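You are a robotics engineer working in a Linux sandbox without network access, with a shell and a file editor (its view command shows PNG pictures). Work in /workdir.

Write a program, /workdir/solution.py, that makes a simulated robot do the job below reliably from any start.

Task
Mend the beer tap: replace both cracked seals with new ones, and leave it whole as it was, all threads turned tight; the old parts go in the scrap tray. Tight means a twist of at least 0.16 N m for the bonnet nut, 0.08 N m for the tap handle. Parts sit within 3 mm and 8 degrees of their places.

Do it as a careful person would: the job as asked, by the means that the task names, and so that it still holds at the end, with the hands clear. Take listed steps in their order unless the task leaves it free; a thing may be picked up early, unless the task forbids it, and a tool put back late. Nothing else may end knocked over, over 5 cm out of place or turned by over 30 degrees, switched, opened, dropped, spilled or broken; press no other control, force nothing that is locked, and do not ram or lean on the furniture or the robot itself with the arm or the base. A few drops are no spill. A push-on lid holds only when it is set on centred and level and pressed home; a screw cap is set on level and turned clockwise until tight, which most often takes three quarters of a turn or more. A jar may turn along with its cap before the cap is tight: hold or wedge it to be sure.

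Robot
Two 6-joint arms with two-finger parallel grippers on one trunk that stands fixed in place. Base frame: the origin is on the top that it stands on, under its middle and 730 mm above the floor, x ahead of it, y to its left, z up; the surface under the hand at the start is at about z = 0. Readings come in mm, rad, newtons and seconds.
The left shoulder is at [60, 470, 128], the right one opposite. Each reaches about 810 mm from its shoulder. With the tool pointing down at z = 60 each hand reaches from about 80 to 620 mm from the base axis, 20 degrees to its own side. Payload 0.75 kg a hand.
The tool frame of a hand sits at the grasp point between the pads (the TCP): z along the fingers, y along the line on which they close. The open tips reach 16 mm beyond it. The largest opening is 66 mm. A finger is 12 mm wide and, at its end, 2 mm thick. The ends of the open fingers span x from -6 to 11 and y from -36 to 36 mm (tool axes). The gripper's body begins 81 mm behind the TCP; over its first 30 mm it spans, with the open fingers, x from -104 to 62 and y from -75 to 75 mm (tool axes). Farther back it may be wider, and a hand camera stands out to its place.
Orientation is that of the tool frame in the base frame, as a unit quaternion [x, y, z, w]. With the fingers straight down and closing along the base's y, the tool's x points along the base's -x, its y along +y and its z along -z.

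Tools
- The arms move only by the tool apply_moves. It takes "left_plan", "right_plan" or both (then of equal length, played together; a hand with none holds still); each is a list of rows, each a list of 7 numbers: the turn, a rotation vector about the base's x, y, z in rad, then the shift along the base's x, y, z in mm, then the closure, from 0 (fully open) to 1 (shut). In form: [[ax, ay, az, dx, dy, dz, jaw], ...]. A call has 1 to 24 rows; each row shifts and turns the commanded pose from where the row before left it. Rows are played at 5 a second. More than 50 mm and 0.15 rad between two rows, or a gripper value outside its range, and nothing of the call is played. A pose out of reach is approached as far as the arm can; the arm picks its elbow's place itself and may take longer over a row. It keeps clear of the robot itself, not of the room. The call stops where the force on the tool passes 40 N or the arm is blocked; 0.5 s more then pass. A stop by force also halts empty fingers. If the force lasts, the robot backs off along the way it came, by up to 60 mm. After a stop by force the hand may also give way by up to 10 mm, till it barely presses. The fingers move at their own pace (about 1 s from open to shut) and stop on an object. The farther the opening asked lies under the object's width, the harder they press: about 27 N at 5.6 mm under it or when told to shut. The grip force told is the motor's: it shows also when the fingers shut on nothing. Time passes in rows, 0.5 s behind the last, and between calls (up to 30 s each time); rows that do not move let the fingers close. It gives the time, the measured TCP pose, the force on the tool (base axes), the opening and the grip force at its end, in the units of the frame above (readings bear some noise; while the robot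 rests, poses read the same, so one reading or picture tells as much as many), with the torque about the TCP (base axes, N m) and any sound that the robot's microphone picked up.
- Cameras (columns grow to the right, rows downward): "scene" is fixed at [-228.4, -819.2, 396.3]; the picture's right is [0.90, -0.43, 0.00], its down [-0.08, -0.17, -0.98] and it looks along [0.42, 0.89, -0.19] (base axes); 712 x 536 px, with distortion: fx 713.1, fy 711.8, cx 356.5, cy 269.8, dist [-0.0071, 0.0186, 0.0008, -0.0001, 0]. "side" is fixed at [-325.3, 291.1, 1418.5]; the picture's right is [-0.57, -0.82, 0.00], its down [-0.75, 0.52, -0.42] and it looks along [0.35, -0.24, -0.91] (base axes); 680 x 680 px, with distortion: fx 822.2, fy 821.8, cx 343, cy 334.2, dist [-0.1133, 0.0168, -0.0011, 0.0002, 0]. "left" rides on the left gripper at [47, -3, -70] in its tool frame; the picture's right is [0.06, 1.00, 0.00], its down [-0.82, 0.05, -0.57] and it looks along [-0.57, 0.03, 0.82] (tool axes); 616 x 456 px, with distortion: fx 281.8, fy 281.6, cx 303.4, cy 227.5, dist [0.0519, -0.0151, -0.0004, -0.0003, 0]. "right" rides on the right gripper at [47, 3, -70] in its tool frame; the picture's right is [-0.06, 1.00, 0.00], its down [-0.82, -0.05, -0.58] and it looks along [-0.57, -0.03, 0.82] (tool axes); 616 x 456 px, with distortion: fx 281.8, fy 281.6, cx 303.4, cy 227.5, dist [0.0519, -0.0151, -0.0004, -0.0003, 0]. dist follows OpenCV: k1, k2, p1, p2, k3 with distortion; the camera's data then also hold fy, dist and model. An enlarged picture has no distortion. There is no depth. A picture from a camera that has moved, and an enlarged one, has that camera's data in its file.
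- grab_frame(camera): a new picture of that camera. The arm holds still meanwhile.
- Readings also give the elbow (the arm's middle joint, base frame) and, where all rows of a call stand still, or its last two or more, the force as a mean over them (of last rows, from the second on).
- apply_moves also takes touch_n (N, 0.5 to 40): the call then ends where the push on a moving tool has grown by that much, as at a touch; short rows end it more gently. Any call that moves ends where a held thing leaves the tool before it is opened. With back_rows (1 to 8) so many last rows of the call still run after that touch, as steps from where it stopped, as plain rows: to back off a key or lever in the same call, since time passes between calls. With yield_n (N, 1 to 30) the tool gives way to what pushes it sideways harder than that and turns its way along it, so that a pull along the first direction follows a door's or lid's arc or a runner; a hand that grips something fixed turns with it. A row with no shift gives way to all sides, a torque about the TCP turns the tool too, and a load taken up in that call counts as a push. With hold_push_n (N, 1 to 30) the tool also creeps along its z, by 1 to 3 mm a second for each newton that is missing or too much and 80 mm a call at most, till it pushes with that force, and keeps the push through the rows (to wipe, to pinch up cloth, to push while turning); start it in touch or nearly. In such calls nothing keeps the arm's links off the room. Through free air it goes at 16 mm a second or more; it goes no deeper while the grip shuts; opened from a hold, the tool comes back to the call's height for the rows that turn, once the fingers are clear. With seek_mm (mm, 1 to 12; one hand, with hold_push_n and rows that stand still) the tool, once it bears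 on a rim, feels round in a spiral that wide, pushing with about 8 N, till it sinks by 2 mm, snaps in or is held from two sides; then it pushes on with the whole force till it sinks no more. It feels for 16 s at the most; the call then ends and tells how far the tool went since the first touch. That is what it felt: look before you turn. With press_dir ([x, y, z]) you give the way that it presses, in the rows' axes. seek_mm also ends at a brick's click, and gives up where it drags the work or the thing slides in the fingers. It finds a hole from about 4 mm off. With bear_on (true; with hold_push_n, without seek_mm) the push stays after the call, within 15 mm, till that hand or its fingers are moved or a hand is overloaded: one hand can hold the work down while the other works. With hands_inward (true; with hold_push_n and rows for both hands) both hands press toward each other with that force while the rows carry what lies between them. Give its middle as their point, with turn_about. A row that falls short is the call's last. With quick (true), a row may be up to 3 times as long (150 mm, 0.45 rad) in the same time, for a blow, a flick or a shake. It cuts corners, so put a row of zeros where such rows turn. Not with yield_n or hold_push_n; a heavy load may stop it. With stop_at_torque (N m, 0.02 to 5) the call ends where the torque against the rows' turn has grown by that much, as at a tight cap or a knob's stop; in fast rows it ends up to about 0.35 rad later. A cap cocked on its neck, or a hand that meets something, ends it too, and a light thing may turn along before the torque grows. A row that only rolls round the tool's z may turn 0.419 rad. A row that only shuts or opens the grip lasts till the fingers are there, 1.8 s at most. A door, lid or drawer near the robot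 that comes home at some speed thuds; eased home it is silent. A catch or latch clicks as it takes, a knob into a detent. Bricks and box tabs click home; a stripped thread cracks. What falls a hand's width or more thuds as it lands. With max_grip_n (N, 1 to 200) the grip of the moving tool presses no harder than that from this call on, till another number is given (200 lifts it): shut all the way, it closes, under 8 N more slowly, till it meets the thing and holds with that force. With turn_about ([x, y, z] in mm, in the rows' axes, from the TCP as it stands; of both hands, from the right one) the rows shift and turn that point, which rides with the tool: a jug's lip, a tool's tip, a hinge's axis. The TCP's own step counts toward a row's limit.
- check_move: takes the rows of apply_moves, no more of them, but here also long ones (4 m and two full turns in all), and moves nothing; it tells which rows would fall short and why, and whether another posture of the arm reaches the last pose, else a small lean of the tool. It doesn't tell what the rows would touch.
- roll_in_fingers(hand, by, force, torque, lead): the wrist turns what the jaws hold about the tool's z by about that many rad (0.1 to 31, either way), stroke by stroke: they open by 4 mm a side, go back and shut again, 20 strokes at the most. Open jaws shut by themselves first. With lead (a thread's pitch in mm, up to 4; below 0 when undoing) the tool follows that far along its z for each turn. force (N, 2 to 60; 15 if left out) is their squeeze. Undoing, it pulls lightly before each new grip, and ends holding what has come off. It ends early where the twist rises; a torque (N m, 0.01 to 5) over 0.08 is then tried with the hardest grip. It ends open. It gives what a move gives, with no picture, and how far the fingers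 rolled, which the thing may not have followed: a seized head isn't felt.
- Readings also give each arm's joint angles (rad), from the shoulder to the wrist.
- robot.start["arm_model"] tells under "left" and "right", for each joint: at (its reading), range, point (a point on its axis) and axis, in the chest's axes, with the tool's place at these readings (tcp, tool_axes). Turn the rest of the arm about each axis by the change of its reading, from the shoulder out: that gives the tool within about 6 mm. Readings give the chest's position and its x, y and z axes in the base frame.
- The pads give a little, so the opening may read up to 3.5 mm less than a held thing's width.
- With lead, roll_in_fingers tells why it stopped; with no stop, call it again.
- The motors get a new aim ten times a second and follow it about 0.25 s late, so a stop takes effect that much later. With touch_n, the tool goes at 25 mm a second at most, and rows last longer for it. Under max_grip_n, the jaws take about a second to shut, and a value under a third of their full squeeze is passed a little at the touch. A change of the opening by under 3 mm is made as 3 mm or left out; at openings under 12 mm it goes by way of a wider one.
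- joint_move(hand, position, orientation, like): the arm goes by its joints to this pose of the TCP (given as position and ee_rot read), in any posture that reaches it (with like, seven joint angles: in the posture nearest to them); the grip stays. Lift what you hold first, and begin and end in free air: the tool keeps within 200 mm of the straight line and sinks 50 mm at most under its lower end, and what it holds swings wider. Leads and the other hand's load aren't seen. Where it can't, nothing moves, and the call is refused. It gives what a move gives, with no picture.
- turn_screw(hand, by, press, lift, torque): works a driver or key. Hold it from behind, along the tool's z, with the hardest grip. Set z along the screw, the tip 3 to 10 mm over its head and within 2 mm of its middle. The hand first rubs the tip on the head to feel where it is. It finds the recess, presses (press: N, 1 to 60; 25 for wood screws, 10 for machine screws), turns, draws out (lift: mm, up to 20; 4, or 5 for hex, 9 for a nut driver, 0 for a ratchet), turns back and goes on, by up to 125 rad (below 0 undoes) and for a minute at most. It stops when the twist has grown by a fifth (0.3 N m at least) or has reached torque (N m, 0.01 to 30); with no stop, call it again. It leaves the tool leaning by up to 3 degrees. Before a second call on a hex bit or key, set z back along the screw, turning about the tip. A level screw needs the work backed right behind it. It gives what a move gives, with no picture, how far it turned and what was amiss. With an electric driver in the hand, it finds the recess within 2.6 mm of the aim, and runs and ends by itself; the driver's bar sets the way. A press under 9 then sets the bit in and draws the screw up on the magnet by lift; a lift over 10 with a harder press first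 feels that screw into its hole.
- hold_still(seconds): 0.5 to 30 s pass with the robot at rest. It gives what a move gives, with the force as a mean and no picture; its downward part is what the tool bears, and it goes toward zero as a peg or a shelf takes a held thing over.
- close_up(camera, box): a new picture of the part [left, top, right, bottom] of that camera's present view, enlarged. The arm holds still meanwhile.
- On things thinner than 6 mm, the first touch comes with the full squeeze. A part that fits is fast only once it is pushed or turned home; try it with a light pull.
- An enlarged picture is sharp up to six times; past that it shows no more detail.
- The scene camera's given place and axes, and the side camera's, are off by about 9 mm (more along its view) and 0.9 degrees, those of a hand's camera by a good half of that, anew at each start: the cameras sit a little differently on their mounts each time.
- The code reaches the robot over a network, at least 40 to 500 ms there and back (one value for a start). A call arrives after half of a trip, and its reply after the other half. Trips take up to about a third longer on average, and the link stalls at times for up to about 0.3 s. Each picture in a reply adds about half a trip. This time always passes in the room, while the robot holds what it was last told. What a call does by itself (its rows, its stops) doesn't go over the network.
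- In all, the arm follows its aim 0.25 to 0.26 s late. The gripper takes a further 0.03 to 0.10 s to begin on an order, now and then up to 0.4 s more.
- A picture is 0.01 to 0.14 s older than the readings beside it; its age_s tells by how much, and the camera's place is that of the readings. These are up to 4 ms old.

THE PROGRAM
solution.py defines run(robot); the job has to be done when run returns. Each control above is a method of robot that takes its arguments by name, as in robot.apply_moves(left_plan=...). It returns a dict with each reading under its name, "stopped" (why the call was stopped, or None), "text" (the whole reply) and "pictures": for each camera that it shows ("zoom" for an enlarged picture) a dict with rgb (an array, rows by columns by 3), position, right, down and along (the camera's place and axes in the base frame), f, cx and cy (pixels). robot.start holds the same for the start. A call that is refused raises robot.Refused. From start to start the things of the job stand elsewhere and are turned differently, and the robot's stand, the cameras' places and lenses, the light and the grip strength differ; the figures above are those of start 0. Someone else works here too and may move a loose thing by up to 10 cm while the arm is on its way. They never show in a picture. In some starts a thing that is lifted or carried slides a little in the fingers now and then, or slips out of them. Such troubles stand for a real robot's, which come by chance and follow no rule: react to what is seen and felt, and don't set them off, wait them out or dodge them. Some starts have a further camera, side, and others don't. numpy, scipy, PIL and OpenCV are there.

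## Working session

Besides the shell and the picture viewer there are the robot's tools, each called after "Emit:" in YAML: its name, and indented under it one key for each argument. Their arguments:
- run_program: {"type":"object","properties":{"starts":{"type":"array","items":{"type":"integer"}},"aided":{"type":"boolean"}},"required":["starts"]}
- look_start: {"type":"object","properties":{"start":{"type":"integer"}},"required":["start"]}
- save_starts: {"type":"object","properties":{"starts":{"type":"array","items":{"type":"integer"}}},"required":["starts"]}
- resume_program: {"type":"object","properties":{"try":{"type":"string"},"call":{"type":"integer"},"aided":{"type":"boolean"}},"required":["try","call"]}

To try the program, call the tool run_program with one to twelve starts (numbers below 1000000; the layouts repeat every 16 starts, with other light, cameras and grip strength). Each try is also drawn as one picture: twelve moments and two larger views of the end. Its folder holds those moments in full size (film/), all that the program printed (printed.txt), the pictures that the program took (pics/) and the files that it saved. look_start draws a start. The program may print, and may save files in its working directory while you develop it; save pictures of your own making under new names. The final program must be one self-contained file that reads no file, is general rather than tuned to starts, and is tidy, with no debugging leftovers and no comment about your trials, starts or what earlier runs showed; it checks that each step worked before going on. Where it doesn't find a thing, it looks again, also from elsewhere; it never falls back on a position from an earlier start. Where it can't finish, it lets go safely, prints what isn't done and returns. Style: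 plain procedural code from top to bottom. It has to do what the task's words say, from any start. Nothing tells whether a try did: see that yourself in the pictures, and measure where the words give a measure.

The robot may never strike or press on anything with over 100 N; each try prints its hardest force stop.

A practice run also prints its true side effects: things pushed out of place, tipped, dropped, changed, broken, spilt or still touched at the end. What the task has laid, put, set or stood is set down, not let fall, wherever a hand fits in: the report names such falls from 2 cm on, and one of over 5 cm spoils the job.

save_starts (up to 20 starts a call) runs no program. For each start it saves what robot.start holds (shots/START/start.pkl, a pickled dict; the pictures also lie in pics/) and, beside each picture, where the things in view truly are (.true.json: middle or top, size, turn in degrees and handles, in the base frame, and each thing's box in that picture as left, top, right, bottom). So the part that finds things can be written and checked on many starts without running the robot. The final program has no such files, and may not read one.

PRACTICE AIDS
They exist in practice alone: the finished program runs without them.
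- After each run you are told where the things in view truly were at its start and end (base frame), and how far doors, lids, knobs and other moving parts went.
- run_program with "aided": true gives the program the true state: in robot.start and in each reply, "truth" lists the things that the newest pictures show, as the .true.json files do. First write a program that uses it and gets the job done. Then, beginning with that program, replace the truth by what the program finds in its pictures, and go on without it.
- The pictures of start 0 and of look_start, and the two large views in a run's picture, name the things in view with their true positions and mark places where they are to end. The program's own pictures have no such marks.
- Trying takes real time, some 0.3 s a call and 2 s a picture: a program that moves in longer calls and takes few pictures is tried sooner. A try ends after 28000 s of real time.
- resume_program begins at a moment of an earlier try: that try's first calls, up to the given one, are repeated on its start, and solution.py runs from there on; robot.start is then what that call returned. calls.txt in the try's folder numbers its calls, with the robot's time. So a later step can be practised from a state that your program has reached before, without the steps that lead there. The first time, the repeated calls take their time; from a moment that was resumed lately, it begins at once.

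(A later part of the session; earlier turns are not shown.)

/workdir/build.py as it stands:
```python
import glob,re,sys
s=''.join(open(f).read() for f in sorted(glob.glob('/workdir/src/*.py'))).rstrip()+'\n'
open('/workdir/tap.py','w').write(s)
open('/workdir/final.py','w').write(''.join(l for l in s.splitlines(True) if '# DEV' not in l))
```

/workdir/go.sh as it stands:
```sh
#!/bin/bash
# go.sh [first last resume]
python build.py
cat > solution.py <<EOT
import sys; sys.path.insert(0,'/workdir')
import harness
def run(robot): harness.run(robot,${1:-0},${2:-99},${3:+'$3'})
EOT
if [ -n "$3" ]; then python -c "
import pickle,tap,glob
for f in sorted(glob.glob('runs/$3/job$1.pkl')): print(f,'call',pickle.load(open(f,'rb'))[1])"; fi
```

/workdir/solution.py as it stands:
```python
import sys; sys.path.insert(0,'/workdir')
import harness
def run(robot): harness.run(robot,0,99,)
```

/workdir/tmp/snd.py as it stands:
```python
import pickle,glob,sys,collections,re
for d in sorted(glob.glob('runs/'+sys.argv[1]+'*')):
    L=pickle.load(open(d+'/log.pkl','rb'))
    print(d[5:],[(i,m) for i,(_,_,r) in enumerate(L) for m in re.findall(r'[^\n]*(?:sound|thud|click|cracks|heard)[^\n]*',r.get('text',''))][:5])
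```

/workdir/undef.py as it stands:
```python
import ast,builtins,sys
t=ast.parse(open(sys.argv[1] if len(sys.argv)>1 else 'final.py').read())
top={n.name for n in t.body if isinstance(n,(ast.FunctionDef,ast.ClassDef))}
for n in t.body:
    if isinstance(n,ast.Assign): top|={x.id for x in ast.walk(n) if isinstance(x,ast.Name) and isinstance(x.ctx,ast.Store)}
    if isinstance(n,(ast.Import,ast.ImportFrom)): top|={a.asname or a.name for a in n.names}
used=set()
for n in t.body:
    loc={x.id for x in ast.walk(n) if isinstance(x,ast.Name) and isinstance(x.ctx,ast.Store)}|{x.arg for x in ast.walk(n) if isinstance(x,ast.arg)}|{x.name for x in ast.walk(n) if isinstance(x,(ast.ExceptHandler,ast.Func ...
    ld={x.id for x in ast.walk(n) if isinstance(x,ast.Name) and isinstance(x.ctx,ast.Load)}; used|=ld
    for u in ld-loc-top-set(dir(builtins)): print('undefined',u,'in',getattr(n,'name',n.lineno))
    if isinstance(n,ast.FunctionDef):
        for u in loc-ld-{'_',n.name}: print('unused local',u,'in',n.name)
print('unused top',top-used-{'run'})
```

```bash
cd /workdir && cat src/a_geom.py src/d_arm.py; cat harness.py
```

```text
"""Mend the beer tap: strip it, scrap both cracked seals, fit the new ones and screw it together again.

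Everything is located with the hand cameras by fitting edge models to their pictures. The tap is fixed,
so each sight of it also tells how far a hand truly is from where its motors read it.
Lengths are in mm, angles in rad; poses are 4 x 4 matrices.
"""
import re
from itertools import islice, product
from types import SimpleNamespace

import cv2
import numpy as np
from scipy.spatial.transform import Rotation
from devlog import note, keep, audit  # DEV


class Trouble(Exception):
    """A step could not be done."""


# ---------------------------------------------------------------- geometry
X, Y, Z = np.eye(3)


def rot(v):
    return Rotation.from_rotvec(v).as_matrix()


def rotvec(R):
    return Rotation.from_matrix(R).as_rotvec()


def frame(p=(0, 0, 0), R=np.eye(3)):
    T = np.eye(4)
    T[:3, :3], T[:3, 3] = R, p
    return T


def inv(T):
    return frame(-T[:3, :3].T @ T[:3, 3], T[:3, :3].T)


def carry(T, points):
    return np.asarray(points, float) @ T[:3, :3].T + T[:3, 3]


def norm(v):
    return np.linalg.norm(v, axis=-1)


def unit(v):
    v = np.asarray(v, float)
    return v / (norm(v)[..., None] + 1e-12)


def wrap(angle):
    return (angle + np.pi) % (2 * np.pi) - np.pi


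def turn_between(a, b):
    """Rotation vector of the shortest turn that takes direction a to direction b."""
    axis = np.cross(a, b)
    return unit(axis) * np.arctan2(norm(axis), np.dot(a, b))


def on_table(x, y, yaw=0.0, z=0.0):
    return frame([x, y, z], rot(yaw * Z))


def raised(T, height):
    return frame(height * Z) @ T


def tilt_of(T):
    return norm(turn_between(Z, T[:3, 2]))


def heading(T):
    return np.arctan2(T[1, 0], T[0, 0])


def tool_pose(point, yaw, lean=(0, 0, 0)):
    """The tool pointing down, turned by yaw about the vertical and then leant by a rotation vector."""
    return frame(point, rot(lean) @ rot(yaw * Z) @ np.diag([-1.0, 1, -1]))


# ---------------------------------------------------------------- arms
UPPER_ARM, FOREARM, WRIST, LONGEST = 305.94, 300.0, 199.7, 599.0
WIDEST = 66.0
SLACK = 12  # how far friction lets a hand hang under the height it is sent to
MOST_LAG = np.array([8, 8, 14, 0.06, 0.06, 0.03])


def make_hand(robot, name, side):
    """A hand's true pose is the read one, shifted and twisted. Its command runs ahead of the read one by lag."""
    lens = robot.start["pictures"][name]
    return SimpleNamespace(name=name, side=side, shoulder=np.array([60, side * 470.0, 128]), shift=np.zeros(3), twist=np.eye(3),
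                           lag=np.zeros(6), jaw=0.0, held=None, grip=None, f=lens["f"], centre=np.array([lens["cx"], lens["cy"]]),
                           size=np.array(lens["rgb"].shape[1::-1]), gains=None, mount=None, calibrated=False)


def joints_for(hand, T):
    """Waist, shoulder, elbow, forearm roll, wrist pitch and wrist roll that put the tool at T."""
    w = T[:3, 3] - WRIST * T[:3, 2] - hand.shoulder
    waist = np.arctan2(w[1], w[0])
    elbow = np.arccos(np.clip((w @ w - UPPER_ARM ** 2 - FOREARM ** 2) / (2 * UPPER_ARM * FOREARM), -1, 1))
    shoulder = np.arctan2(norm(w[:2]), w[2]) - np.arctan2(FOREARM * np.sin(elbow), UPPER_ARM + FOREARM * np.cos(elbow))
    M = (rot(waist * Z) @ rot((shoulder + elbow) * Y)).T @ T[:3, :3]
    return np.array([waist, shoulder, elbow, np.arctan2(M[1, 2], M[0, 2]), np.arccos(M[2, 2]), np.arctan2(M[2, 1], -M[2, 0])])


def true_pose(hand):
    return frame(hand.read[:3, 3] + hand.shift, hand.twist @ hand.read[:3, :3])


def as_read(hand, T):
    return frame(T[:3, 3] - hand.shift, hand.twist.T @ T[:3, :3])


def in_reach(hand, T, elbow=0.3):
    q = joints_for(hand, as_read(hand, T))
    past_mast = hand.side * q[0] > -np.pi / 2 or hand.side * T[1, 3] > 100
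    return past_mast and elbow < q[2] < 2.6 and 0.5 < q[4] < 2.12 and abs(q[5]) < 2.95


def lean_and_yaw(hand, T):
    """Split a tool orientation as tool_pose builds it, with the yaw that keeps the wrist inside its range."""
    lean = turn_between(-Z, T[:3, 2])
    y = rot(-lean) @ T[:3, 1]
    middle = joints_for(hand, T)[0]
    return lean, middle + wrap(np.arctan2(-y[0], y[1]) - middle)


def poses_between(hand, a, b, stride):
    """Poses along the straight way from a to b, the last one being b."""
    (lean_a, yaw_a), (lean_b, yaw_b) = lean_and_yaw(hand, a), lean_and_yaw(hand, b)
    turn = norm(lean_b - lean_a) + abs(yaw_b - yaw_a)
    n = int(max(norm(b[:3, 3] - a[:3, 3]) / stride, turn / 0.14)) + 1
    return [tool_pose(a[:3, 3] + t * (b[:3, 3] - a[:3, 3]), yaw_a + t * (yaw_b - yaw_a), lean_a + t * (lean_b - lean_a))
            for t in np.arange(1, n + 1) / n]


def take_readings(job, reply):
    for hand in job.hands:
        hand.read = frame(reply[hand.name + "_position"], Rotation.from_quat(reply[hand.name + "_ee_rot"]).as_matrix())
        hand.gap, hand.squeeze = reply[hand.name + "_finger_gap"], reply[hand.name + "_finger_force"]
        hand.push, hand.moment = reply[hand.name + "_wrist_force"][2], reply[hand.name + "_moment"][2]
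        if reply.get("stopped"):
            hand.aim = hand.read
        if hand.held:
            hand.held.pose = true_pose(hand) @ inv(hand.grip)


def play(job, hand, aims, **options):
    """Command these poses one after the other. Returns why the arm was stopped, or None.

    A soft seal can set off the alarm for a lost load while it is still gripped: the move then goes on.
    """
    while aims:
        chunk, aims = aims[:24], aims[24:]
        rows = [[*rotvec(b[:3, :3] @ a[:3, :3].T).tolist(), *(b[:3, 3] - a[:3, 3]).tolist(), float(hand.jaw)]
                for a, b in zip([hand.aim] + chunk, chunk)]
        reply = job.robot.apply_moves(**{hand.name + "_plan": rows}, **options)
        hand.aim = chunk[-1]
        take_readings(job, reply)
        if reply["stopped"] or "out of reach" in reply["text"]:
            note("STOP", hand.name, reply["stopped"] or [k + v for k, v in reply.items() if "reach" in k])  # DEV
            hand.aim = hand.read
            alarm = re.search(r"row (\d+) \((\w+) hand\): the held thing left the tool", reply["text"])
            if not alarm:
                return reply["stopped"] or "out of reach"
            loser = job.hands[alarm[2] == "right"]
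            if loser.held and (loser.gap < loser.held.width - 7 or loser.squeeze < 0.5):
                part, loser.held = loser.held, None
                raise Trouble(f"the {part.name} has slipped out of the fingers")
            left_over = chunk[min(int(alarm[1]), len(chunk) - 1):]
            aims = poses_between(hand, hand.aim, left_over[0], 15) + left_over[1:] + aims
    return None


def aim_for(hand, T):
    """The command that brings the tool to a true pose, or as near as the arm stretches. The straighter the arm, the more it sags."""
    sag = np.interp(joints_for(hand, T)[2], [0.7, 1.6], [9, 1])
    aim = frame(T[:3, 3] - hand.shift + hand.lag[:3] + sag * Z, rot(hand.lag[3:]) @ hand.twist.T @ T[:3, :3])
    arm = aim[:3, 3] - WRIST * aim[:3, 2] - hand.shoulder
    return frame(-max(norm(arm) - LONGEST, 0) * unit(arm)) @ aim


def sent_pose(hand):
    """The true pose that the present command stands for."""
    return hand.aim @ inv(aim_for(hand, true_pose(hand))) @ true_pose(hand)


def steer(job, hand, targets, stride=40, **options):
    """Go along straight lines through true poses, and come to rest."""
    aims = [hand.aim]
    for target in targets:
        aims += poses_between(hand, aims[-1], aim_for(hand, target), stride)
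    return play(job, hand, aims[1:] + aims[-1:], **options)


def settle(job, hand, target, tip=0.0, within=0.6):
    """Come down on a pose in free air, again and again, till the point that lies tip along the tool's z is right over its place.

    Friction lets the joints stick anywhere near their aim: each approach shakes them loose, and its miss corrects the next.
    """
    outward = unit([*(target[:2, 3] - hand.shoulder[:2]), 0])
    above = raised(target, 22) @ frame(R=rot(target[:3, :3].T @ (0.02 * outward)))
    for attempt in range(12):
        steer(job, hand, [above, above, raised(target, 8), target], 7.5)
        now = true_pose(hand)
        error = np.r_[target[:3, 3] - now[:3, 3], rotvec(target[:3, :3] @ now[:3, :3].T)]
        hand.lag = np.clip(hand.lag + error - 0.5 * np.clip(error, -2, 2), -MOST_LAG, MOST_LAG)
        miss = carry(target, tip * Z) - carry(now, tip * Z)
        if max(norm(miss[:2]), abs(miss[2]) / 2.5) < within * (1 + attempt / 12):
            break
    audit(job, hand)  # DEV
    note("   settled", attempt, miss, "lag", hand.lag[:3], np.degrees(hand.lag[3:]), "elbow", joints_for(hand, hand.read)[2], np.degrees(rotvec(target[:3, :3] @ now[:3, :3].T)))  # DEV
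    if max(norm(miss[:2]), abs(miss[2]) / 2.5) > 2 * within + 2:
        raise Trouble(f"the {hand.name} hand doesn't get where it is sent")


def open_jaws(job, hand, gap):
    hand.jaw, hand.held = 1 - min(gap / WIDEST, 1), None
    play(job, hand, [hand.aim] * 2, max_grip_n=200)


def shut_jaws(job, hand):
    hand.jaw = 1.0
    for _ in range(6):
        before = hand.gap
        play(job, hand, [hand.aim] * 2, max_grip_n=30)
        if before - hand.gap < 0.4:
            break


def squeeze_felt(job, hand):
    forces = []
    for _ in range(3):
        play(job, hand, [hand.aim])
        forces.append(hand.squeeze)
    return np.mean(forces)


def pinch(job, hand, seal, pose):
    """Close on a seal only as far as it takes to hold it, so that it keeps its shape. The jaws land only roughly where they are sent.

    A cracked seal comes off its seat best in a grip in which it hardly gives, so that is tried for first.
    """
    gap = seal.width - 3.6
    for attempt in range(-8 if seal in job.old and seal in job.fitted else 0, 6):
        open_jaws(job, hand, seal.width + 8)
        if not -2.5 < true_pose(hand)[2, 3] - pose[2, 3] < 1:
            settle(job, hand, pose, seal.pad[2])
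        open_jaws(job, hand, gap)
        force, give = squeeze_felt(job, hand), seal.width - hand.gap
        note("   pinch", gap, hand.gap, force, true_pose(hand)[2, 3] - pose[2, 3])  # DEV
        holds = force > 3 and give < 2.6 if attempt < 0 else force > 1.4 and give < 4.8
        if holds and give > -0.3 and true_pose(hand)[2, 3] - pose[2, 3] < 1.8:
            break
        if attempt >= 0 and not holds:
            gap += 0.5 if force > 1.4 else -0.5


def swing_to(job, hand, target):
    """A move by the joints, after which the commanded pose is known exactly."""
    aim = aim_for(hand, target)
    take_readings(job, job.robot.joint_move(hand=hand.name, position=aim[:3, 3].tolist(),
                                            orientation=Rotation.from_matrix(aim[:3, :3]).as_quat().tolist()))
    hand.aim = aim


import sys,pickle,traceback,json,os
import dev,devlog,tap
from devlog import note
def run(robot,first=0,last=99,resume=None,extra=None):
    robot=dev.Rec(robot); robot.base=0; devlog.ROBOT[0]=robot; devlog.ON[0]=True
    tap.print=lambda *a: None
    try:
        if resume and '*' in resume:
            import glob,re
            def far(f):
                j=pickle.load(open(f,'rb'))[0]
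                return sum(tap.norm(h.read[:3,3]-robot.start[h.name+'_position']) for h in j.hands)
            f=min(glob.glob(f'/workdir/runs/{resume}/job*.pkl'),key=far); resume=f.split('/')[-2]; n=last-first; first=int(re.findall(r'job(\d+)',f)[0]); last=first+n
            print('resumed',resume,first,round(far(f),1))
        if resume:
            job,robot.base=pickle.load(open(f'/workdir/runs/{resume}/job{first}.pkl','rb')); job.robot=robot; refresh(job)
        else: job=tap.begin(robot)
        steps=tap.steps_of(job)
        for i,(name,step,part) in list(enumerate(steps))[first:last]:
            note('==',i,name); tap.persist(job,step,part); truth(robot)
            job.robot=None; pickle.dump((job,devlog.ncalls()),open(f'job{i+1}.pkl','wb')); job.robot=robot
        if extra: extra(job)
        elif last>len(steps):
            for h in job.hands: tap.park(job,h)
        print('done',devlog.ncalls())
    except Exception as e:
        note(traceback.format_exc()); print(devlog.ncalls(),[l for l in devlog.LINES if ' == ' in l[:9]][-1:],repr(e), '' if isinstance(e,tap.Trouble) else traceback.format_exc()[-600:])
    finally:
        print(' | '.join(l.replace('TROUBLE the','') for l in devlog.LINES if 'TROUBLE' in l[:14])[:400])
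        robot.save(); devlog.flush()
def truth(robot):
    for n,k,r in robot.log[::-1]:
        if r.get('truth') and n=='close_up':
            note('   TRUTH',str([(t['name'][-6:],*map(int,t['centre']),int(t['yaw']),t.get('tilt')) for t in r['truth'] if 'centre' in t and any(x in t['name'] for x in('handle','lever','nut','seal'))]).replace(', ',',').replace("'",'')); return

def refresh(job):
    class R:
        start={'pictures':{h:{'f':1,'cx':1,'cy':1,'rgb':tap.np.zeros((1,1,3))} for h in('left','right')}}
    tr,sw=tap.take_readings,tap.swing_to; tap.take_readings=tap.swing_to=lambda *a:None
    new=tap.begin(R); tap.take_readings,tap.swing_to=tr,sw
    things=lambda j:[j.tap,j.tray,j.block,j.leaflet,j.robot_body]+j.parts
    for a,b in zip(things(job),things(new)):
        vars(a).update({**vars(b),'pose':tap.NOWHERE if a.pose[2,3]<-1000 else a.pose})
    for k,v in vars(new).items(): vars(job).setdefault(k,v)
    for a,b in zip(job.hands,new.hands):
        for k,v in vars(b).items(): vars(a).setdefault(k,v)
        a.calibrated=True
```

```bash
cd /workdir && ./go.sh && python undef.py; ls -d runs/07[6-9]* | tail -3; df -h /workdir | tail -1
```

```text
unused top set()
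runs/077_start83
runs/077_start88
runs/077_start89
/dev/vda        252G   17G   65G  21% /
```

Emit:
run_program:
  starts: [80,81,84,85,86,87,90,91,95,96,97,99]
  aided: true

```text
start 80: the program ran to its end; ended at 1373 s after 710 calls; force stops 0; side effects: none; picture: runs/078_start80/film.png
truly, at the start (base frame, mm): new seal middle [105.0, 112.0, 5.0], turned 77.0 degrees; tap lever middle [125.0, -50.0, 109.0], turned -90.0 degrees; new seal middle [159.0, -115.0, 11.0], turned -80.0 degrees; bonnet nut middle [125.0, -50.0, 103.0], turned -90.0 degrees; tap handle middle [125.0, -50.0, 175.0], turned -90.0 degrees; tap scrap top [77.0, -318.0, 4.0], turned -82.0 degrees; spares block middle [196.0, 199.0, 8.0], turned -78.0 degrees; scrap tray middle [77.0, -318.0, 13.0], turned -82.0 degrees
truly, at the end (base frame, mm): new seal middle [125.0, -50.0, 93.0], turned 161.0 degrees; tap lever middle [124.0, -50.0, 109.0], turned -91.0 degrees; new seal middle [124.0, -49.0, 113.0], turned -141.0 degrees; bonnet nut middle [125.0, -50.0, 103.0], turned 162.0 degrees; tap handle middle [124.0, -50.0, 175.0], turned 73.0 degrees; cracked seal middle [75.0, -338.0, 9.0], turned -48.0 degrees; cracked seal middle [74.0, -303.0, 9.0], turned -82.0 degrees; tap scrap top [77.0, -318.0, 4.0], turned -82.0 degrees; scrap tray middle [77.0, -318.0, 13.0], turned -82.0 degrees; spares block middle [196.0, 199.0, 8.0], turned -78.0 degrees; leaflet middle [359.0, 35.0, 133.0], turned -89.0 degrees
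done 710

start 81: the program ran to its end; ended at 1111 s after 675 calls; force stops 0; side effects: none; picture: runs/078_start81/film.png
truly, at the start (base frame, mm): new seal middle [215.0, 105.0, 5.0], turned 67.0 degrees; tap lever middle [125.0, 0.0, 109.0], turned -90.0 degrees; new seal middle [203.0, -21.0, 13.0], turned -179.0 degrees; bonnet nut middle [125.0, 0.0, 103.0], turned -90.0 degrees; tap handle middle [125.0, 0.0, 175.0], turned -90.0 degrees; tap scrap top [190.0, -241.0, 4.0], turned -59.0 degrees; leaflet middle [411.0, 43.0, 133.0], turned -89.0 degrees; scrap tray middle [190.0, -241.0, 13.0], turned -59.0 degrees; spares block middle [201.0, 243.0, 8.0], turned -68.0 degrees
truly, at the end (base frame, mm): new seal middle [125.0, -1.0, 93.0], turned 156.0 degrees; tap lever middle [124.0, 0.0, 109.0], turned -90.0 degrees; new seal middle [125.0, 0.0, 113.0], turned -171.0 degrees; bonnet nut middle [125.0, 0.0, 103.0], turned 87.0 degrees; tap handle middle [124.0, 0.0, 175.0], turned 63.0 degrees; cracked seal middle [208.0, -249.0, 9.0], turned -88.0 degrees; cracked seal middle [178.0, -227.0, 9.0], turned -86.0 degrees; tap scrap top [190.0, -241.0, 4.0], turned -59.0 degrees; spares block middle [201.0, 243.0, 8.0], turned -68.0 degrees; scrap tray middle [190.0, -241.0, 13.0], turned -59.0 degrees; leaflet middle [411.0, 43.0, 133.0], turned -89.0 degrees
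done 675

start 84: the program ran to its end; ended at 1092 s after 634 calls; force stops 0; side effects: none; picture: runs/078_start84/film.png
truly, at the start (base frame, mm): new seal middle [279.0, 222.0, 5.0], turned -170.0 degrees; tap lever middle [175.0, -50.0, 109.0], turned -90.0 degrees; new seal middle [255.0, 141.0, 5.0], turned -134.0 degrees; bonnet nut middle [175.0, -50.0, 103.0], turned -90.0 degrees; tap handle middle [175.0, -50.0, 175.0], turned -90.0 degrees; tap scrap top [128.0, -266.0, 4.0], turned -89.0 degrees; leaflet middle [409.0, -106.0, 133.0], turned -88.0 degrees; spares block middle [174.0, 163.0, 8.0], turned -92.0 degrees; scrap tray middle [128.0, -266.0, 13.0], turned -89.0 degrees
truly, at the end (base frame, mm): new seal middle [175.0, -50.0, 113.0], turned -82.0 degrees; tap lever middle [175.0, -50.0, 109.0], turned -91.0 degrees; new seal middle [175.0, -51.0, 93.0], turned -23.0 degrees; bonnet nut middle [175.0, -50.0, 103.0], turned 107.0 degrees; tap handle middle [175.0, -50.0, 175.0], turned 42.0 degrees; cracked seal middle [144.0, -284.0, 9.0], turned -146.0 degrees; cracked seal middle [129.0, -245.0, 9.0], turned -90.0 degrees; tap scrap top [128.0, -266.0, 4.0], turned -89.0 degrees; scrap tray middle [128.0, -266.0, 13.0], turned -89.0 degrees; spares block middle [174.0, 163.0, 8.0], turned -92.0 degrees; leaflet middle [409.0, -106.0, 133.0], turned -88.0 degrees
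done 634

start 85: the program ran to its end; ended at 1665 s after 890 calls; force stops 0; side effects: none; picture: runs/078_start85/film.png
truly, at the start (base frame, mm): new seal middle [271.0, 112.0, 5.0], turned -19.0 degrees; tap lever middle [225.0, 0.0, 109.0], turned -90.0 degrees; new seal middle [298.0, 213.0, 5.0], turned 154.0 degrees; bonnet nut middle [225.0, 0.0, 103.0], turned -90.0 degrees; tap handle middle [225.0, 0.0, 175.0], turned -90.0 degrees; tap scrap top [134.0, -193.0, 4.0], turned -110.0 degrees; leaflet middle [479.0, 95.0, 133.0], turned -97.0 degrees; spares block middle [157.0, 235.0, 8.0], turned -96.0 degrees; scrap tray middle [134.0, -193.0, 13.0], turned -110.0 degrees
truly, at the end (base frame, mm): new seal middle [225.0, 0.0, 93.0], turned -14.0 degrees; tap lever middle [225.0, 0.0, 109.0], turned -90.0 degrees; new seal middle [225.0, 0.0, 113.0], turned 145.0 degrees; bonnet nut middle [225.0, 0.0, 103.0], turned 107.0 degrees; tap handle middle [225.0, 0.0, 175.0], turned 70.0 degrees; cracked seal middle [126.0, -212.0, 9.0], turned -22.0 degrees; cracked seal middle [138.0, -177.0, 9.0], turned -88.0 degrees; tap scrap top [130.0, -195.0, 4.0], turned -109.0 degrees; spares block middle [157.0, 235.0, 8.0], turned -96.0 degrees; scrap tray middle [130.0, -195.0, 13.0], turned -109.0 degrees; leaflet middle [479.0, 95.0, 133.0], turned -97.0 degrees
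done 890
447  lower new seal isn't in the fingers

start 86: the program ran to its end; ended at 1249 s after 728 calls; force stops 0; side effects: none; picture: runs/078_start86/film.png
truly, at the start (base frame, mm): new seal middle [304.0, 284.0, 5.0], turned -72.0 degrees; tap lever middle [275.0, -50.0, 109.0], turned -90.0 degrees; new seal middle [174.0, 6.0, 5.0], turned -10.0 degrees; bonnet nut middle [275.0, -50.0, 103.0], turned -90.0 degrees; tap handle middle [275.0, -50.0, 175.0], turned -90.0 degrees; tap scrap top [292.0, -284.0, 4.0], turned -63.0 degrees; scrap tray middle [292.0, -284.0, 13.0], turned -63.0 degrees; spares block middle [190.0, 137.0, 8.0], turned -55.0 degrees; leaflet middle [535.0, -81.0, 133.0], turned -76.0 degrees
truly, at the end (base frame, mm): new seal middle [275.0, -51.0, 113.0], turned 24.0 degrees; tap lever middle [275.0, -51.0, 109.0], turned -90.0 degrees; new seal middle [275.0, -51.0, 93.0], turned 5.0 degrees; bonnet nut middle [275.0, -50.0, 103.0], turned 111.0 degrees; tap handle middle [275.0, -51.0, 175.0], turned 63.0 degrees; cracked seal middle [311.0, -293.0, 9.0], turned -97.0 degrees; cracked seal middle [281.0, -264.0, 9.0], turned -90.0 degrees; tap scrap top [292.0, -284.0, 4.0], turned -63.0 degrees; scrap tray middle [292.0, -284.0, 13.0], turned -63.0 degrees; spares block middle [190.0, 137.0, 8.0], turned -55.0 degrees; leaflet middle [535.0, -81.0, 133.0], turned -76.0 degrees
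done 728

start 87: the program ran to its end; ended at 1213 s after 626 calls; force stops 0; side effects: none; picture: runs/078_start87/film.png
truly, at the start (base frame, mm): new seal middle [97.0, 110.0, 5.0], turned -1.0 degrees; tap lever middle [125.0, 0.0, 109.0], turned -90.0 degrees; new seal middle [259.0, 280.0, 5.0], turned -28.0 degrees; bonnet nut middle [125.0, 0.0, 103.0], turned -90.0 degrees; tap handle middle [125.0, 0.0, 175.0], turned -90.0 degrees; tap scrap top [151.0, -184.0, 4.0], turned -102.0 degrees; leaflet middle [358.0, -17.0, 133.0], turned -84.0 degrees; spares block middle [99.0, 244.0, 8.0], turned -83.0 degrees
truly, at the end (base frame, mm): new seal middle [125.0, 0.0, 93.0], turned 45.0 degrees; tap lever middle [126.0, 0.0, 109.0], turned -90.0 degrees; new seal middle [126.0, -1.0, 113.0], turned -29.0 degrees; bonnet nut middle [125.0, 0.0, 103.0], turned 110.0 degrees; tap handle middle [126.0, 0.0, 175.0], turned 72.0 degrees; cracked seal middle [143.0, -213.0, 9.0], turned -52.0 degrees; cracked seal middle [150.0, -165.0, 9.0], turned -112.0 degrees; tap scrap top [151.0, -184.0, 4.0], turned -102.0 degrees; spares block middle [99.0, 244.0, 8.0], turned -83.0 degrees; scrap tray middle [151.0, -184.0, 13.0], turned -102.0 degrees; leaflet middle [358.0, -17.0, 133.0], turned -84.0 degrees
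done 626

start 90: the program ran to its end; ended at 1279 s after 661 calls; force stops 0; side effects: none; picture: runs/078_start90/film.png
truly, at the start (base frame, mm): new seal middle [354.0, 111.0, 11.0], turned 109.0 degrees; tap lever middle [275.0, 50.0, 109.0], turned -90.0 degrees; new seal middle [145.0, 49.0, 5.0], turned -161.0 degrees; bonnet nut middle [275.0, 50.0, 103.0], turned -90.0 degrees; tap handle middle [275.0, 50.0, 175.0], turned -90.0 degrees; tap scrap top [275.0, -165.0, 4.0], turned -58.0 degrees; scrap tray middle [275.0, -165.0, 13.0], turned -58.0 degrees; spares block middle [238.0, 242.0, 8.0], turned -58.0 degrees; leaflet middle [542.0, 112.0, 133.0], turned -93.0 degrees
truly, at the end (base frame, mm): new seal middle [274.0, 50.0, 113.0], turned 54.0 degrees; tap lever middle [274.0, 50.0, 109.0], turned -93.0 degrees; new seal middle [275.0, 50.0, 93.0], turned 112.0 degrees; bonnet nut middle [275.0, 50.0, 103.0], turned 112.0 degrees; tap handle middle [274.0, 50.0, 175.0], turned 64.0 degrees; cracked seal middle [290.0, -183.0, 9.0], turned -33.0 degrees; cracked seal middle [266.0, -141.0, 9.0], turned -1.0 degrees; tap scrap top [275.0, -165.0, 4.0], turned -58.0 degrees; spares block middle [238.0, 242.0, 8.0], turned -58.0 degrees; scrap tray middle [275.0, -165.0, 13.0], turned -58.0 degrees; leaflet middle [542.0, 112.0, 133.0], turned -93.0 degrees; narrow segment middle [208.0, -747.0, 13.0], turned -79.0 degrees
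done 661

start 91: the program ran to its end; ended at 1160 s after 621 calls; force stops 0; side effects: none; picture: runs/078_start91/film.png
truly, at the start (base frame, mm): new seal middle [213.0, 148.0, 5.0], turned 74.0 degrees; tap lever middle [175.0, 50.0, 109.0], turned -90.0 degrees; new seal middle [285.0, 82.0, 5.0], turned -149.0 degrees; bonnet nut middle [175.0, 50.0, 103.0], turned -90.0 degrees; tap handle middle [175.0, 50.0, 175.0], turned -90.0 degrees; tap scrap top [136.0, -222.0, 4.0], turned -96.0 degrees; leaflet middle [418.0, 45.0, 133.0], turned -90.0 degrees; spares block middle [108.0, 143.0, 8.0], turned -126.0 degrees; narrow segment middle [213.0, -743.0, 13.0], turned -98.0 degrees; scrap tray middle [136.0, -222.0, 13.0], turned -96.0 degrees
truly, at the end (base frame, mm): new seal middle [175.0, 50.0, 113.0], turned 29.0 degrees; tap lever middle [175.0, 50.0, 109.0], turned -93.0 degrees; new seal middle [175.0, 51.0, 93.0], turned -66.0 degrees; bonnet nut middle [175.0, 50.0, 103.0], turned 114.0 degrees; tap handle middle [175.0, 50.0, 175.0], turned 64.0 degrees; cracked seal middle [139.0, -205.0, 9.0], turned -2.0 degrees; tap scrap top [136.0, -222.0, 4.0], turned -96.0 degrees; scrap tray middle [136.0, -222.0, 13.0], turned -96.0 degrees; spares block middle [108.0, 143.0, 8.0], turned -126.0 degrees; leaflet middle [418.0, 45.0, 133.0], turned -90.0 degrees; narrow segment middle [213.0, -743.0, 13.0], turned -98.0 degrees; narrow segment middle [108.0, -747.0, 13.0], turned -79.0 degrees
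done 621

start 95: the program ran to its end; ended at 1138 s after 713 calls; force stops 0; side effects: none; picture: runs/078_start95/film.png
truly, at the start (base frame, mm): new seal middle [218.0, 147.0, 5.0], turned 113.0 degrees; tap lever middle [175.0, 50.0, 109.0], turned -90.0 degrees; new seal middle [136.0, 98.0, 11.0], turned -112.0 degrees; bonnet nut middle [175.0, 50.0, 103.0], turned -90.0 degrees; tap handle middle [175.0, 50.0, 175.0], turned -90.0 degrees; tap scrap top [201.0, -168.0, 4.0], turned -80.0 degrees; leaflet middle [452.0, 132.0, 133.0], turned -82.0 degrees; spares block middle [247.0, 243.0, 8.0], turned -81.0 degrees; narrow segment middle [213.0, -743.0, 13.0], turned -98.0 degrees
truly, at the end (base frame, mm): new seal middle [175.0, 51.0, 93.0], turned 110.0 degrees; tap lever middle [175.0, 50.0, 109.0], turned -92.0 degrees; new seal middle [176.0, 50.0, 113.0], turned -157.0 degrees; bonnet nut middle [175.0, 50.0, 103.0], turned -62.0 degrees; tap handle middle [175.0, 50.0, 175.0], turned 79.0 degrees; cracked seal middle [215.0, -182.0, 9.0], turned -139.0 degrees; cracked seal middle [194.0, -148.0, 9.0], turned -1.0 degrees; tap scrap top [201.0, -168.0, 4.0], turned -80.0 degrees; spares block middle [247.0, 243.0, 8.0], turned -81.0 degrees; scrap tray middle [201.0, -168.0, 13.0], turned -80.0 degrees; leaflet middle [452.0, 132.0, 133.0], turned -82.0 degrees; narrow segment middle [213.0, -743.0, 13.0], turned -98.0 degrees; narrow segment middle [108.0, -747.0, 13.0], turned -79.0 degrees
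done 713
497  bonnet nut isn't where it was

start 96: the program ran to its end; ended at 1089 s after 704 calls; force stops 0; side effects: none; picture: runs/078_start96/film.png
truly, at the start (base frame, mm): new seal middle [105.0, 112.0, 5.0], turned 77.0 degrees; new seal middle [159.0, -115.0, 11.0], turned -80.0 degrees; bonnet nut middle [125.0, -50.0, 103.0], turned -90.0 degrees; tap handle middle [125.0, -50.0, 175.0], turned -90.0 degrees; tap scrap top [77.0, -318.0, 4.0], turned -82.0 degrees; scrap tray middle [77.0, -318.0, 13.0], turned -82.0 degrees; spares block middle [196.0, 199.0, 8.0], turned -78.0 degrees
truly, at the end (base frame, mm): new seal middle [125.0, -50.0, 93.0], turned 158.0 degrees; new seal middle [125.0, -50.0, 113.0], turned -149.0 degrees; bonnet nut middle [125.0, -50.0, 103.0], turned 112.0 degrees; tap handle middle [126.0, -51.0, 175.0], turned 69.0 degrees; cracked seal middle [76.0, -340.0, 9.0], turned -48.0 degrees; tap scrap top [77.0, -318.0, 4.0], turned -82.0 degrees; scrap tray middle [77.0, -318.0, 13.0], turned -82.0 degrees; spares block middle [196.0, 199.0, 8.0], turned -78.0 degrees; leaflet middle [359.0, 35.0, 133.0], turned -89.0 degrees
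done 704

start 97: the program ran to its end; ended at 1121 s after 666 calls; force stops 0; side effects: none; picture: runs/078_start97/film.png
truly, at the start (base frame, mm): new seal middle [215.0, 105.0, 5.0], turned 67.0 degrees; tap lever middle [125.0, 0.0, 109.0], turned -90.0 degrees; new seal middle [203.0, -21.0, 13.0], turned -179.0 degrees; bonnet nut middle [125.0, 0.0, 103.0], turned -90.0 degrees; tap handle middle [125.0, 0.0, 175.0], turned -90.0 degrees; tap scrap top [190.0, -241.0, 4.0], turned -59.0 degrees; leaflet middle [411.0, 43.0, 133.0], turned -89.0 degrees; scrap tray middle [190.0, -241.0, 13.0], turned -59.0 degrees; spares block middle [201.0, 243.0, 8.0], turned -68.0 degrees
truly, at the end (base frame, mm): new seal middle [125.0, 0.0, 93.0], turned 158.0 degrees; tap lever middle [124.0, -1.0, 109.0], turned -90.0 degrees; new seal middle [125.0, -1.0, 113.0], turned 22.0 degrees; bonnet nut middle [125.0, 0.0, 103.0], turned 89.0 degrees; tap handle middle [124.0, -1.0, 175.0], turned 73.0 degrees; cracked seal middle [208.0, -252.0, 9.0], turned -88.0 degrees; cracked seal middle [178.0, -226.0, 9.0], turned -105.0 degrees; tap scrap top [190.0, -241.0, 4.0], turned -59.0 degrees; spares block middle [201.0, 243.0, 8.0], turned -68.0 degrees; scrap tray middle [190.0, -241.0, 13.0], turned -59.0 degrees; leaflet middle [411.0, 43.0, 133.0], turned -89.0 degrees
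done 666

start 99: the program ran to its end; ended at 1416 s after 755 calls; force stops 0; side effects: none; picture: runs/078_start99/film.png
truly, at the start (base frame, mm): new seal middle [317.0, 185.0, 5.0], turned 43.0 degrees; tap lever middle [175.0, 0.0, 109.0], turned -90.0 degrees; new seal middle [81.0, 6.0, 5.0], turned -64.0 degrees; bonnet nut middle [175.0, 0.0, 103.0], turned -90.0 degrees; tap handle middle [175.0, 0.0, 175.0], turned -90.0 degrees; tap scrap top [175.0, -274.0, 4.0], turned -107.0 degrees; leaflet middle [469.0, 99.0, 133.0], turned -90.0 degrees; spares block middle [215.0, 199.0, 8.0], turned -106.0 degrees; scrap tray middle [175.0, -274.0, 13.0], turned -107.0 degrees
truly, at the end (base frame, mm): new seal middle [175.0, -1.0, 113.0], turned 30.0 degrees; tap lever middle [174.0, -1.0, 109.0], turned -90.0 degrees; new seal middle [175.0, -1.0, 93.0], turned -70.0 degrees; bonnet nut middle [175.0, 0.0, 103.0], turned 105.0 degrees; tap handle middle [174.0, -1.0, 175.0], turned 60.0 degrees; cracked seal middle [171.0, -297.0, 9.0], turned -32.0 degrees; cracked seal middle [183.0, -261.0, 9.0], turned -90.0 degrees; tap scrap top [175.0, -274.0, 4.0], turned -107.0 degrees; scrap tray middle [175.0, -274.0, 13.0], turned -107.0 degrees; spares block middle [215.0, 199.0, 8.0], turned -106.0 degrees; leaflet middle [469.0, 99.0, 133.0], turned -90.0 degrees
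done 755
314  right hand can't get at the lower new seal
```

```bash
cd /workdir; cat nt.sh; ./nt.sh 078_start85 0 900 'settled|down|pinch|audit|sight|fit|view|pull|twist|ease|regrip|gap' | cut -c1-190 | head -150
```

```text
#!/bin/bash
# nt.sh RUN a b
awk -v a=${2:-0} -v b=${3:-9999} '$1+0>=a && $1+0<=b && $1 ~ /^[0-9]+$/' runs/$1/notes.txt | grep -v "${4:-travel}" | tr -s ' ' | cut -c1-230
2 == 0 find the tap and the new seals
2 travel left [50.0 170.0 335.0] via [340.3 335.0] merit 0.00
5 camera 0.98 [-2.2 3.0 1.4]
7 travel left [140.0 170.0 335.0] via [334.7 335.0] merit 0.00
10 travel left [230.0 170.0 335.0] via [336.5 335.0] merit 0.00
13 travel left [320.0 170.0 335.0] via [335.3 335.0] merit 0.00
16 travel left [230.0 360.0 200.0] via [338.1 200.0] merit 0.00
17 travel right [50.0 -170.0 335.0] via [339.3 335.0] merit 0.00
20 camera 1.00 [12.0 1.3 -11.4]
22 travel right [140.0 -170.0 335.0] via [333.7 335.0] merit 0.00
25 travel right [230.0 -170.0 335.0] via [336.2 335.0] merit 0.00
28 travel right [320.0 -170.0 335.0] via [337.1 335.0] merit 0.00
31 tap left 1.00 80 [-0.7 -0.8 -1.2] [-0.3 1.0 -0.2]
31 tap left 0.97 311 [-0.1 -0.1 1.9] [0.2 -0.7 0.2]
31 tap left 0.94 552 [0.8 1.0 -0.7] [0.1 -0.3 0.0]
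31 tap left 0.99 151 [1.1 0.9 0.7] [0.2 -0.2 -0.0]
31 tap right 0.79 106 [1.3 -1.6 -1.1] [-0.8 0.1 -0.2]
31 tap right 0.94 130 [0.6 1.6 -1.2] [0.3 -0.0 0.3]
31 tap right 0.91 537 [-1.3 0.2 2.0] [0.5 0.0 -0.0]
31 tap right 0.99 154 [0.1 0.2 0.4] [0.3 0.0 -0.0]
31 spot [273.3 114.5 8.0]
32 travel right [230.0 -360.0 200.0] via [333.6 200.0] merit 0.00
33 travel left [273.3 114.5 64.5] via [194.8 64.5] merit 0.00
36 loose lower new seal 0.81 [274.8 116.7 -0.1] 3 78854345554344030000000000
36 spot [299.0 213.8 8.0]
37 travel left [299.0 213.8 64.5] via [60.8 64.5] merit 0.00
40 loose upper new seal 0.80 [300.6 215.6 -0.7] 2 8
40 SURVEY [228.2 4.6 0.0] -0.12 [array([275., 117.]), array([301., 216.])]
40 TRUTH [(w seal,271,112,5,-19,0),( lever,225,0,109,-90,0),(w seal,298,213,5,154,0),(et nut,225,0,103,-90,0),(handle,225,0,175,-90,0)]
40 == 1 unscrew the tap handle
40 TAKE right tap handle
41 grip 5.20 [0.0 -0.0 0.0 -0.1]
41 travel left [230.0 360.0 200.0] via [62.2 200.0] merit 0.00
42 travel right [228.2 4.6 240.0] via [259.2 259.2] merit 0.00
45 tap right 0.89 377 [1.6 -3.3 2.0] [-0.7 0.2 -0.0]
47 askew tap handle [64.9 35.5 33.9 26.3 33.3 0.0 42.9 32.8 33.9] [0.0 -0.0 0.3] 0.17
52 settled 2 [-1.1 0.7 1.9] lag [-1.5 -1.9 7.5] [1.8 -0.7 -0.1] elbow 0.66 [0.8 -0.3 0.0]
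54 tap right 0.92 394 [-0.4 -0.1 -0.4] [0.1 0.1 -0.5]
56 part tap handle 0.77 [0.0 -0.1 0.2] [-0.3 -0.3 -0.0]
57 settled 0 [-0.3 0.2 0.9] lag [-1.6 -1.8 7.9] [2.0 -0.8 0.1] elbow 0.70 [0.4 -0.1 0.3]
59 gap 25.90
60 pull 8 0.90 -26.60 25.90
63 regrip -1.19 -1.19 [-1.1 -1.1]
67 pull 8 0.30 -22.60 26.20
70 regrip -0.79 -0.79 [-1.8 -1.6]
74 pull 8 0.50 -22.20 26.20
78 regrip 2.91 -5.59 [-1.4 -0.5]
82 pull 8 0.70 -12.10 26.60
83 pull 10 0.70 -14.40 26.60
84 pull 12 0.80 -17.40 26.60
88 regrip -3.89 -2.09 [-2.6 -1.2]
92 pull 8 0.70 -20.90 25.90
95 regrip 1.51 1.51 [-1.9 -1.3]
99 pull 8 12.00 -8.10 25.90
103 in hand 0.73 7 [-0.1 0.0 56.0] [-0.0 0.1 0.0]
103 SET DOWN right tap handle [270.0 -120.0 0.0] 0
103 travel right [269.8 -120.0 101.0] via [270.4 101.0] merit -0.34
106 settled 1 [1.9 0.5 -2.4] lag [-0.0 1.4 1.0] [0.8 -0.6 0.3] elbow 1.54 [-0.7 0.1 0.1]
108 in hand 0.88 1 [-0.0 -0.1 55.2] [0.1 -0.8 0.0]
109 settled 0 [0.8 0.4 -0.2] lag [0.4 1.8 0.9] [0.7 -0.5 0.3] elbow 1.59 [-0.3 0.1 -0.0]
109 down 8 [-0.8 -0.4 8.2] 0.00
110 down 5 [-1.1 -0.4 5.6] 0.80
111 down 2 [-0.3 0.6 1.8] 2.20
112 down 0.50 [-0.4 0.4 1.5] 4.00
113 down -1.00 [0.0 0.6 1.5] 9.00
117 loose tap handle 0.76 [269.9 -120.0 1.3] 0 76212111221111
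117 TRUTH [(w seal,271,112,5,-19,0),( lever,224,-1,110,-85,1),(w seal,298,213,5,154,0),(et nut,225,0,103,-90,0),(handle,266,-123,35,-159,0)]
117 == 2 unscrew the bonnet nut
117 TAKE right bonnet nut
118 grip 2.97 [0.0 -0.0 0.0 -0.1]
118 travel right [228.2 4.6 153.5] via [203.3 203.3] merit 0.00
121 tap right 0.88 426 [-0.3 -0.0 1.7] [0.1 -0.0 -0.3]
123 part bonnet nut 0.97 [-0.0 0.0 0.0] [-0.0 0.0 0.0]
126 settled 0 [1.3 -0.7 -2.0] lag [1.0 1.4 -0.1] [0.8 -0.5 0.2] elbow 0.95 [0.2 -0.0 -0.1]
128 tap right 0.86 370 [0.1 -0.0 0.1] [-0.0 0.1 -0.2]
130 part bonnet nut 0.96 [0.1 -0.0 0.0] [0.0 0.0 -0.0]
131 settled 0 [0.0 0.5 1.0] lag [1.0 1.7 0.4] [0.8 -0.5 0.3] elbow 1.00 [-0.1 0.1 0.1]
133 gap 37.10
134 pull 8 0.20 -12.60 37.10
135 pull 10 0.30 -15.20 37.10
139 regrip 2.94 1.04 [0.2 0.3]
143 pull 8 0.00 -13.80 37.10
144 pull 10 0.00 -13.10 37.10
145 pull 12 0.70 -19.30 37.10
148 regrip 1.04 1.04 [-0.4 0.3]
152 pull 8 0.10 -13.70 35.80
153 pull 10 0.10 -15.10 35.80
157 regrip 3.44 -0.96 [-0.1 0.9]
161 pull 8 0.00 -14.10 36.50
162 pull 10 0.00 -15.90 36.50
166 regrip 3.14 -0.66 [-0.4 0.8]
170 pull 8 2.70 -5.10 37.10
171 pull 10 4.60 -5.90 37.10
172 pull 12 6.50 -4.50 37.10
173 pull 15 8.80 -5.50 37.10
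177 in hand 0.92 1 [-1.1 0.2 26.6] [-0.2 -0.3 0.0]
177 SET DOWN right bonnet nut [130.0 -50.0 0.0] 0
177 travel right [129.9 -50.9 71.6] via [205.9 176.6] merit -0.43
179 settled 0 [-1.6 0.0 0.7] lag [0.3 1.7 0.8] [0.6 -0.3 0.3] elbow 1.48 [-0.2 0.4 0.1]
181 in hand 0.89 1 [-1.1 0.2 26.7] [-0.4 -0.3 0.0]
183 settled 1 [-0.3 -1.5 -0.3] lag [-0.7 1.7 0.9] [0.5 -0.2 0.3] elbow 1.52 [-0.2 0.2 -0.2]
183 down 8 [0.3 1.5 8.3] 0.00
184 down 5 [-0.5 -0.4 4.1] -1.40
185 down 3.50 [-0.5 -0.3 2.7] -0.90
186 down 2.00 [-0.3 0.1 1.6] 0.40
187 down 0.50 [-0.3 0.3 1.4] 3.90
188 down -1.00 [-0.3 0.4 1.4] 5.10
192 loose bonnet nut 0.94 [130.2 -49.1 1.2] 1 9
192 TRUTH [(w seal,271,112,5,-19,0),( lever,225,-1,109,-87,0),(w seal,298,213,5,154,0),(et nut,127,-55,20,-50,0),(handle,266,-123,35,-159,0)]
192 == 3 scrap the upper cracked seal
192 travel right [135.0 -185.0 150.0] via [66.6 150.0] merit 0.00
195 tray [5.0 -5.0 0.0]
195 ready? right 3.52
195 TAKE right upper cracked seal
196 grip 3.82 [0.0 -0.0 0.0 -0.1]
196 travel right [231.1 4.6 163.0] via [191.1 191.1] merit -0.39
199 tap right 0.86 354 [0.1 0.3 1.3] [-0.1 0.0 0.2]
201 part upper cracked seal 0.66 [-0.1 0.0 -0.5] [0.2 -0.0 0.0]
204 settled 0 [0.2 0.0 -0.1] lag [-0.6 1.7 0.9] [0.8 -0.3 0.2] elbow 0.91 [0.5 -0.3 -0.2]
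206 tap right 0.86 327 [-0.1 0.0 0.0] [-0.1 0.1 -0.2]
208 part upper cracked seal 0.69 [0.0 -0.1 -0.3] [-0.1 0.1 0.0]
210 settled 1 [-0.1 -0.2 -1.4] lag [-0.4 1.4 0.3] [1.0 -0.6 0.1] elbow 0.94 [0.1 -0.2 -0.1]
215 pinch 21.40 24.00 15.47 0.37
215 gap 24.00
218 in hand 0.78 7 [2.9 0.1 20.4] [-0.0 0.5 0.0]
218 HOLD OVER right upper cracked seal [149.3 -172.2 28.1] 2.66 [0.0 -0.0 0.0 0.0]
218 travel right [149.3 -172.2 73.1] via [199.1 148.1] merit 0.00
221 in hand 0.97 1 [3.0 0.1 19.9] [-0.0 0.9 0.0]
222 settled 0 [0.2 -1.0 -0.3] lag [-0.3 1.0 0.1] [0.6 -0.5 0.2] elbow 2.01 [-0.7 0.2 0.1]
222 down 8 [-0.2 1.0 8.3] 0.00
223 down 5 [-0.8 0.4 4.9] 0.40
224 down 3.50 [-0.6 0.5 4.2] 0.50
225 down 2.00 [-0.7 0.5 2.8] 0.50
226 down 0.50 [-0.5 1.0 1.0] 0.60
227 down -1.00 [-0.4 1.5 -0.9] 0.90
231 loose upper cracked seal 0.92 [145.7 -170.8 4.7] 0 9
231 travel right [140.0 -190.0 150.0] via [55.5 150.0] merit 0.00
234 tray [0.0 0.0 0.0]
234 TRUTH [(w seal,271,112,5,-19,0),( lever,225,0,110,-88,0),(w seal,298,213,5,154,0),(et nut,127,-55,20,-50,0),(handle,266,-123,35,-159,0),(d seal,142,-176,9,-89,0)]
234 == 4 lay a new seal ready
234 right costs [np.float64(13.76470273238747), inf] [np.False_, np.False_]
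234 TRUTH [(w seal,271,112,5,-19,0),( lever,225,0,110,-88,0),(w seal,298,213,5,154,0),(et nut,127,-55,20,-50,0),(handle,266,-123,35,-159,0),(d seal,142,-176,9,-89,0)]
234 == 5 draw the lever out
234 TAKE left lever
235 grip 2.56 [0.0 -0.0 0.0 89.9]
235 travel right [230.0 -360.0 200.0] via [144.6 200.0] merit 0.00
236 travel left [228.2 6.1 178.5] via [198.5 178.5] merit 0.00
239 tap left 0.87 339 [-1.6 0.4 0.7] [-1.3 0.2 -0.2]
241 part lever 0.82 [-0.2 -0.1 -1.8] [-0.6 0.1 0.0]
245 settled 1 [1.7 0.3 -0.1] lag [2.2 0.1 -2.6] [-0.6 0.1 -0.0] elbow 0.89 [-0.6 0.0 0.1]
```

```bash
cd /workdir && python tmp/snd.py 078 | cut -c1-220
```

```text
078_start80 []
078_start81 []
078_start84 []
078_start85 []
078_start86 []
078_start87 []
078_start90 []
078_start91 []
078_start95 []
078_start96 []
078_start97 []
078_start99 []
```

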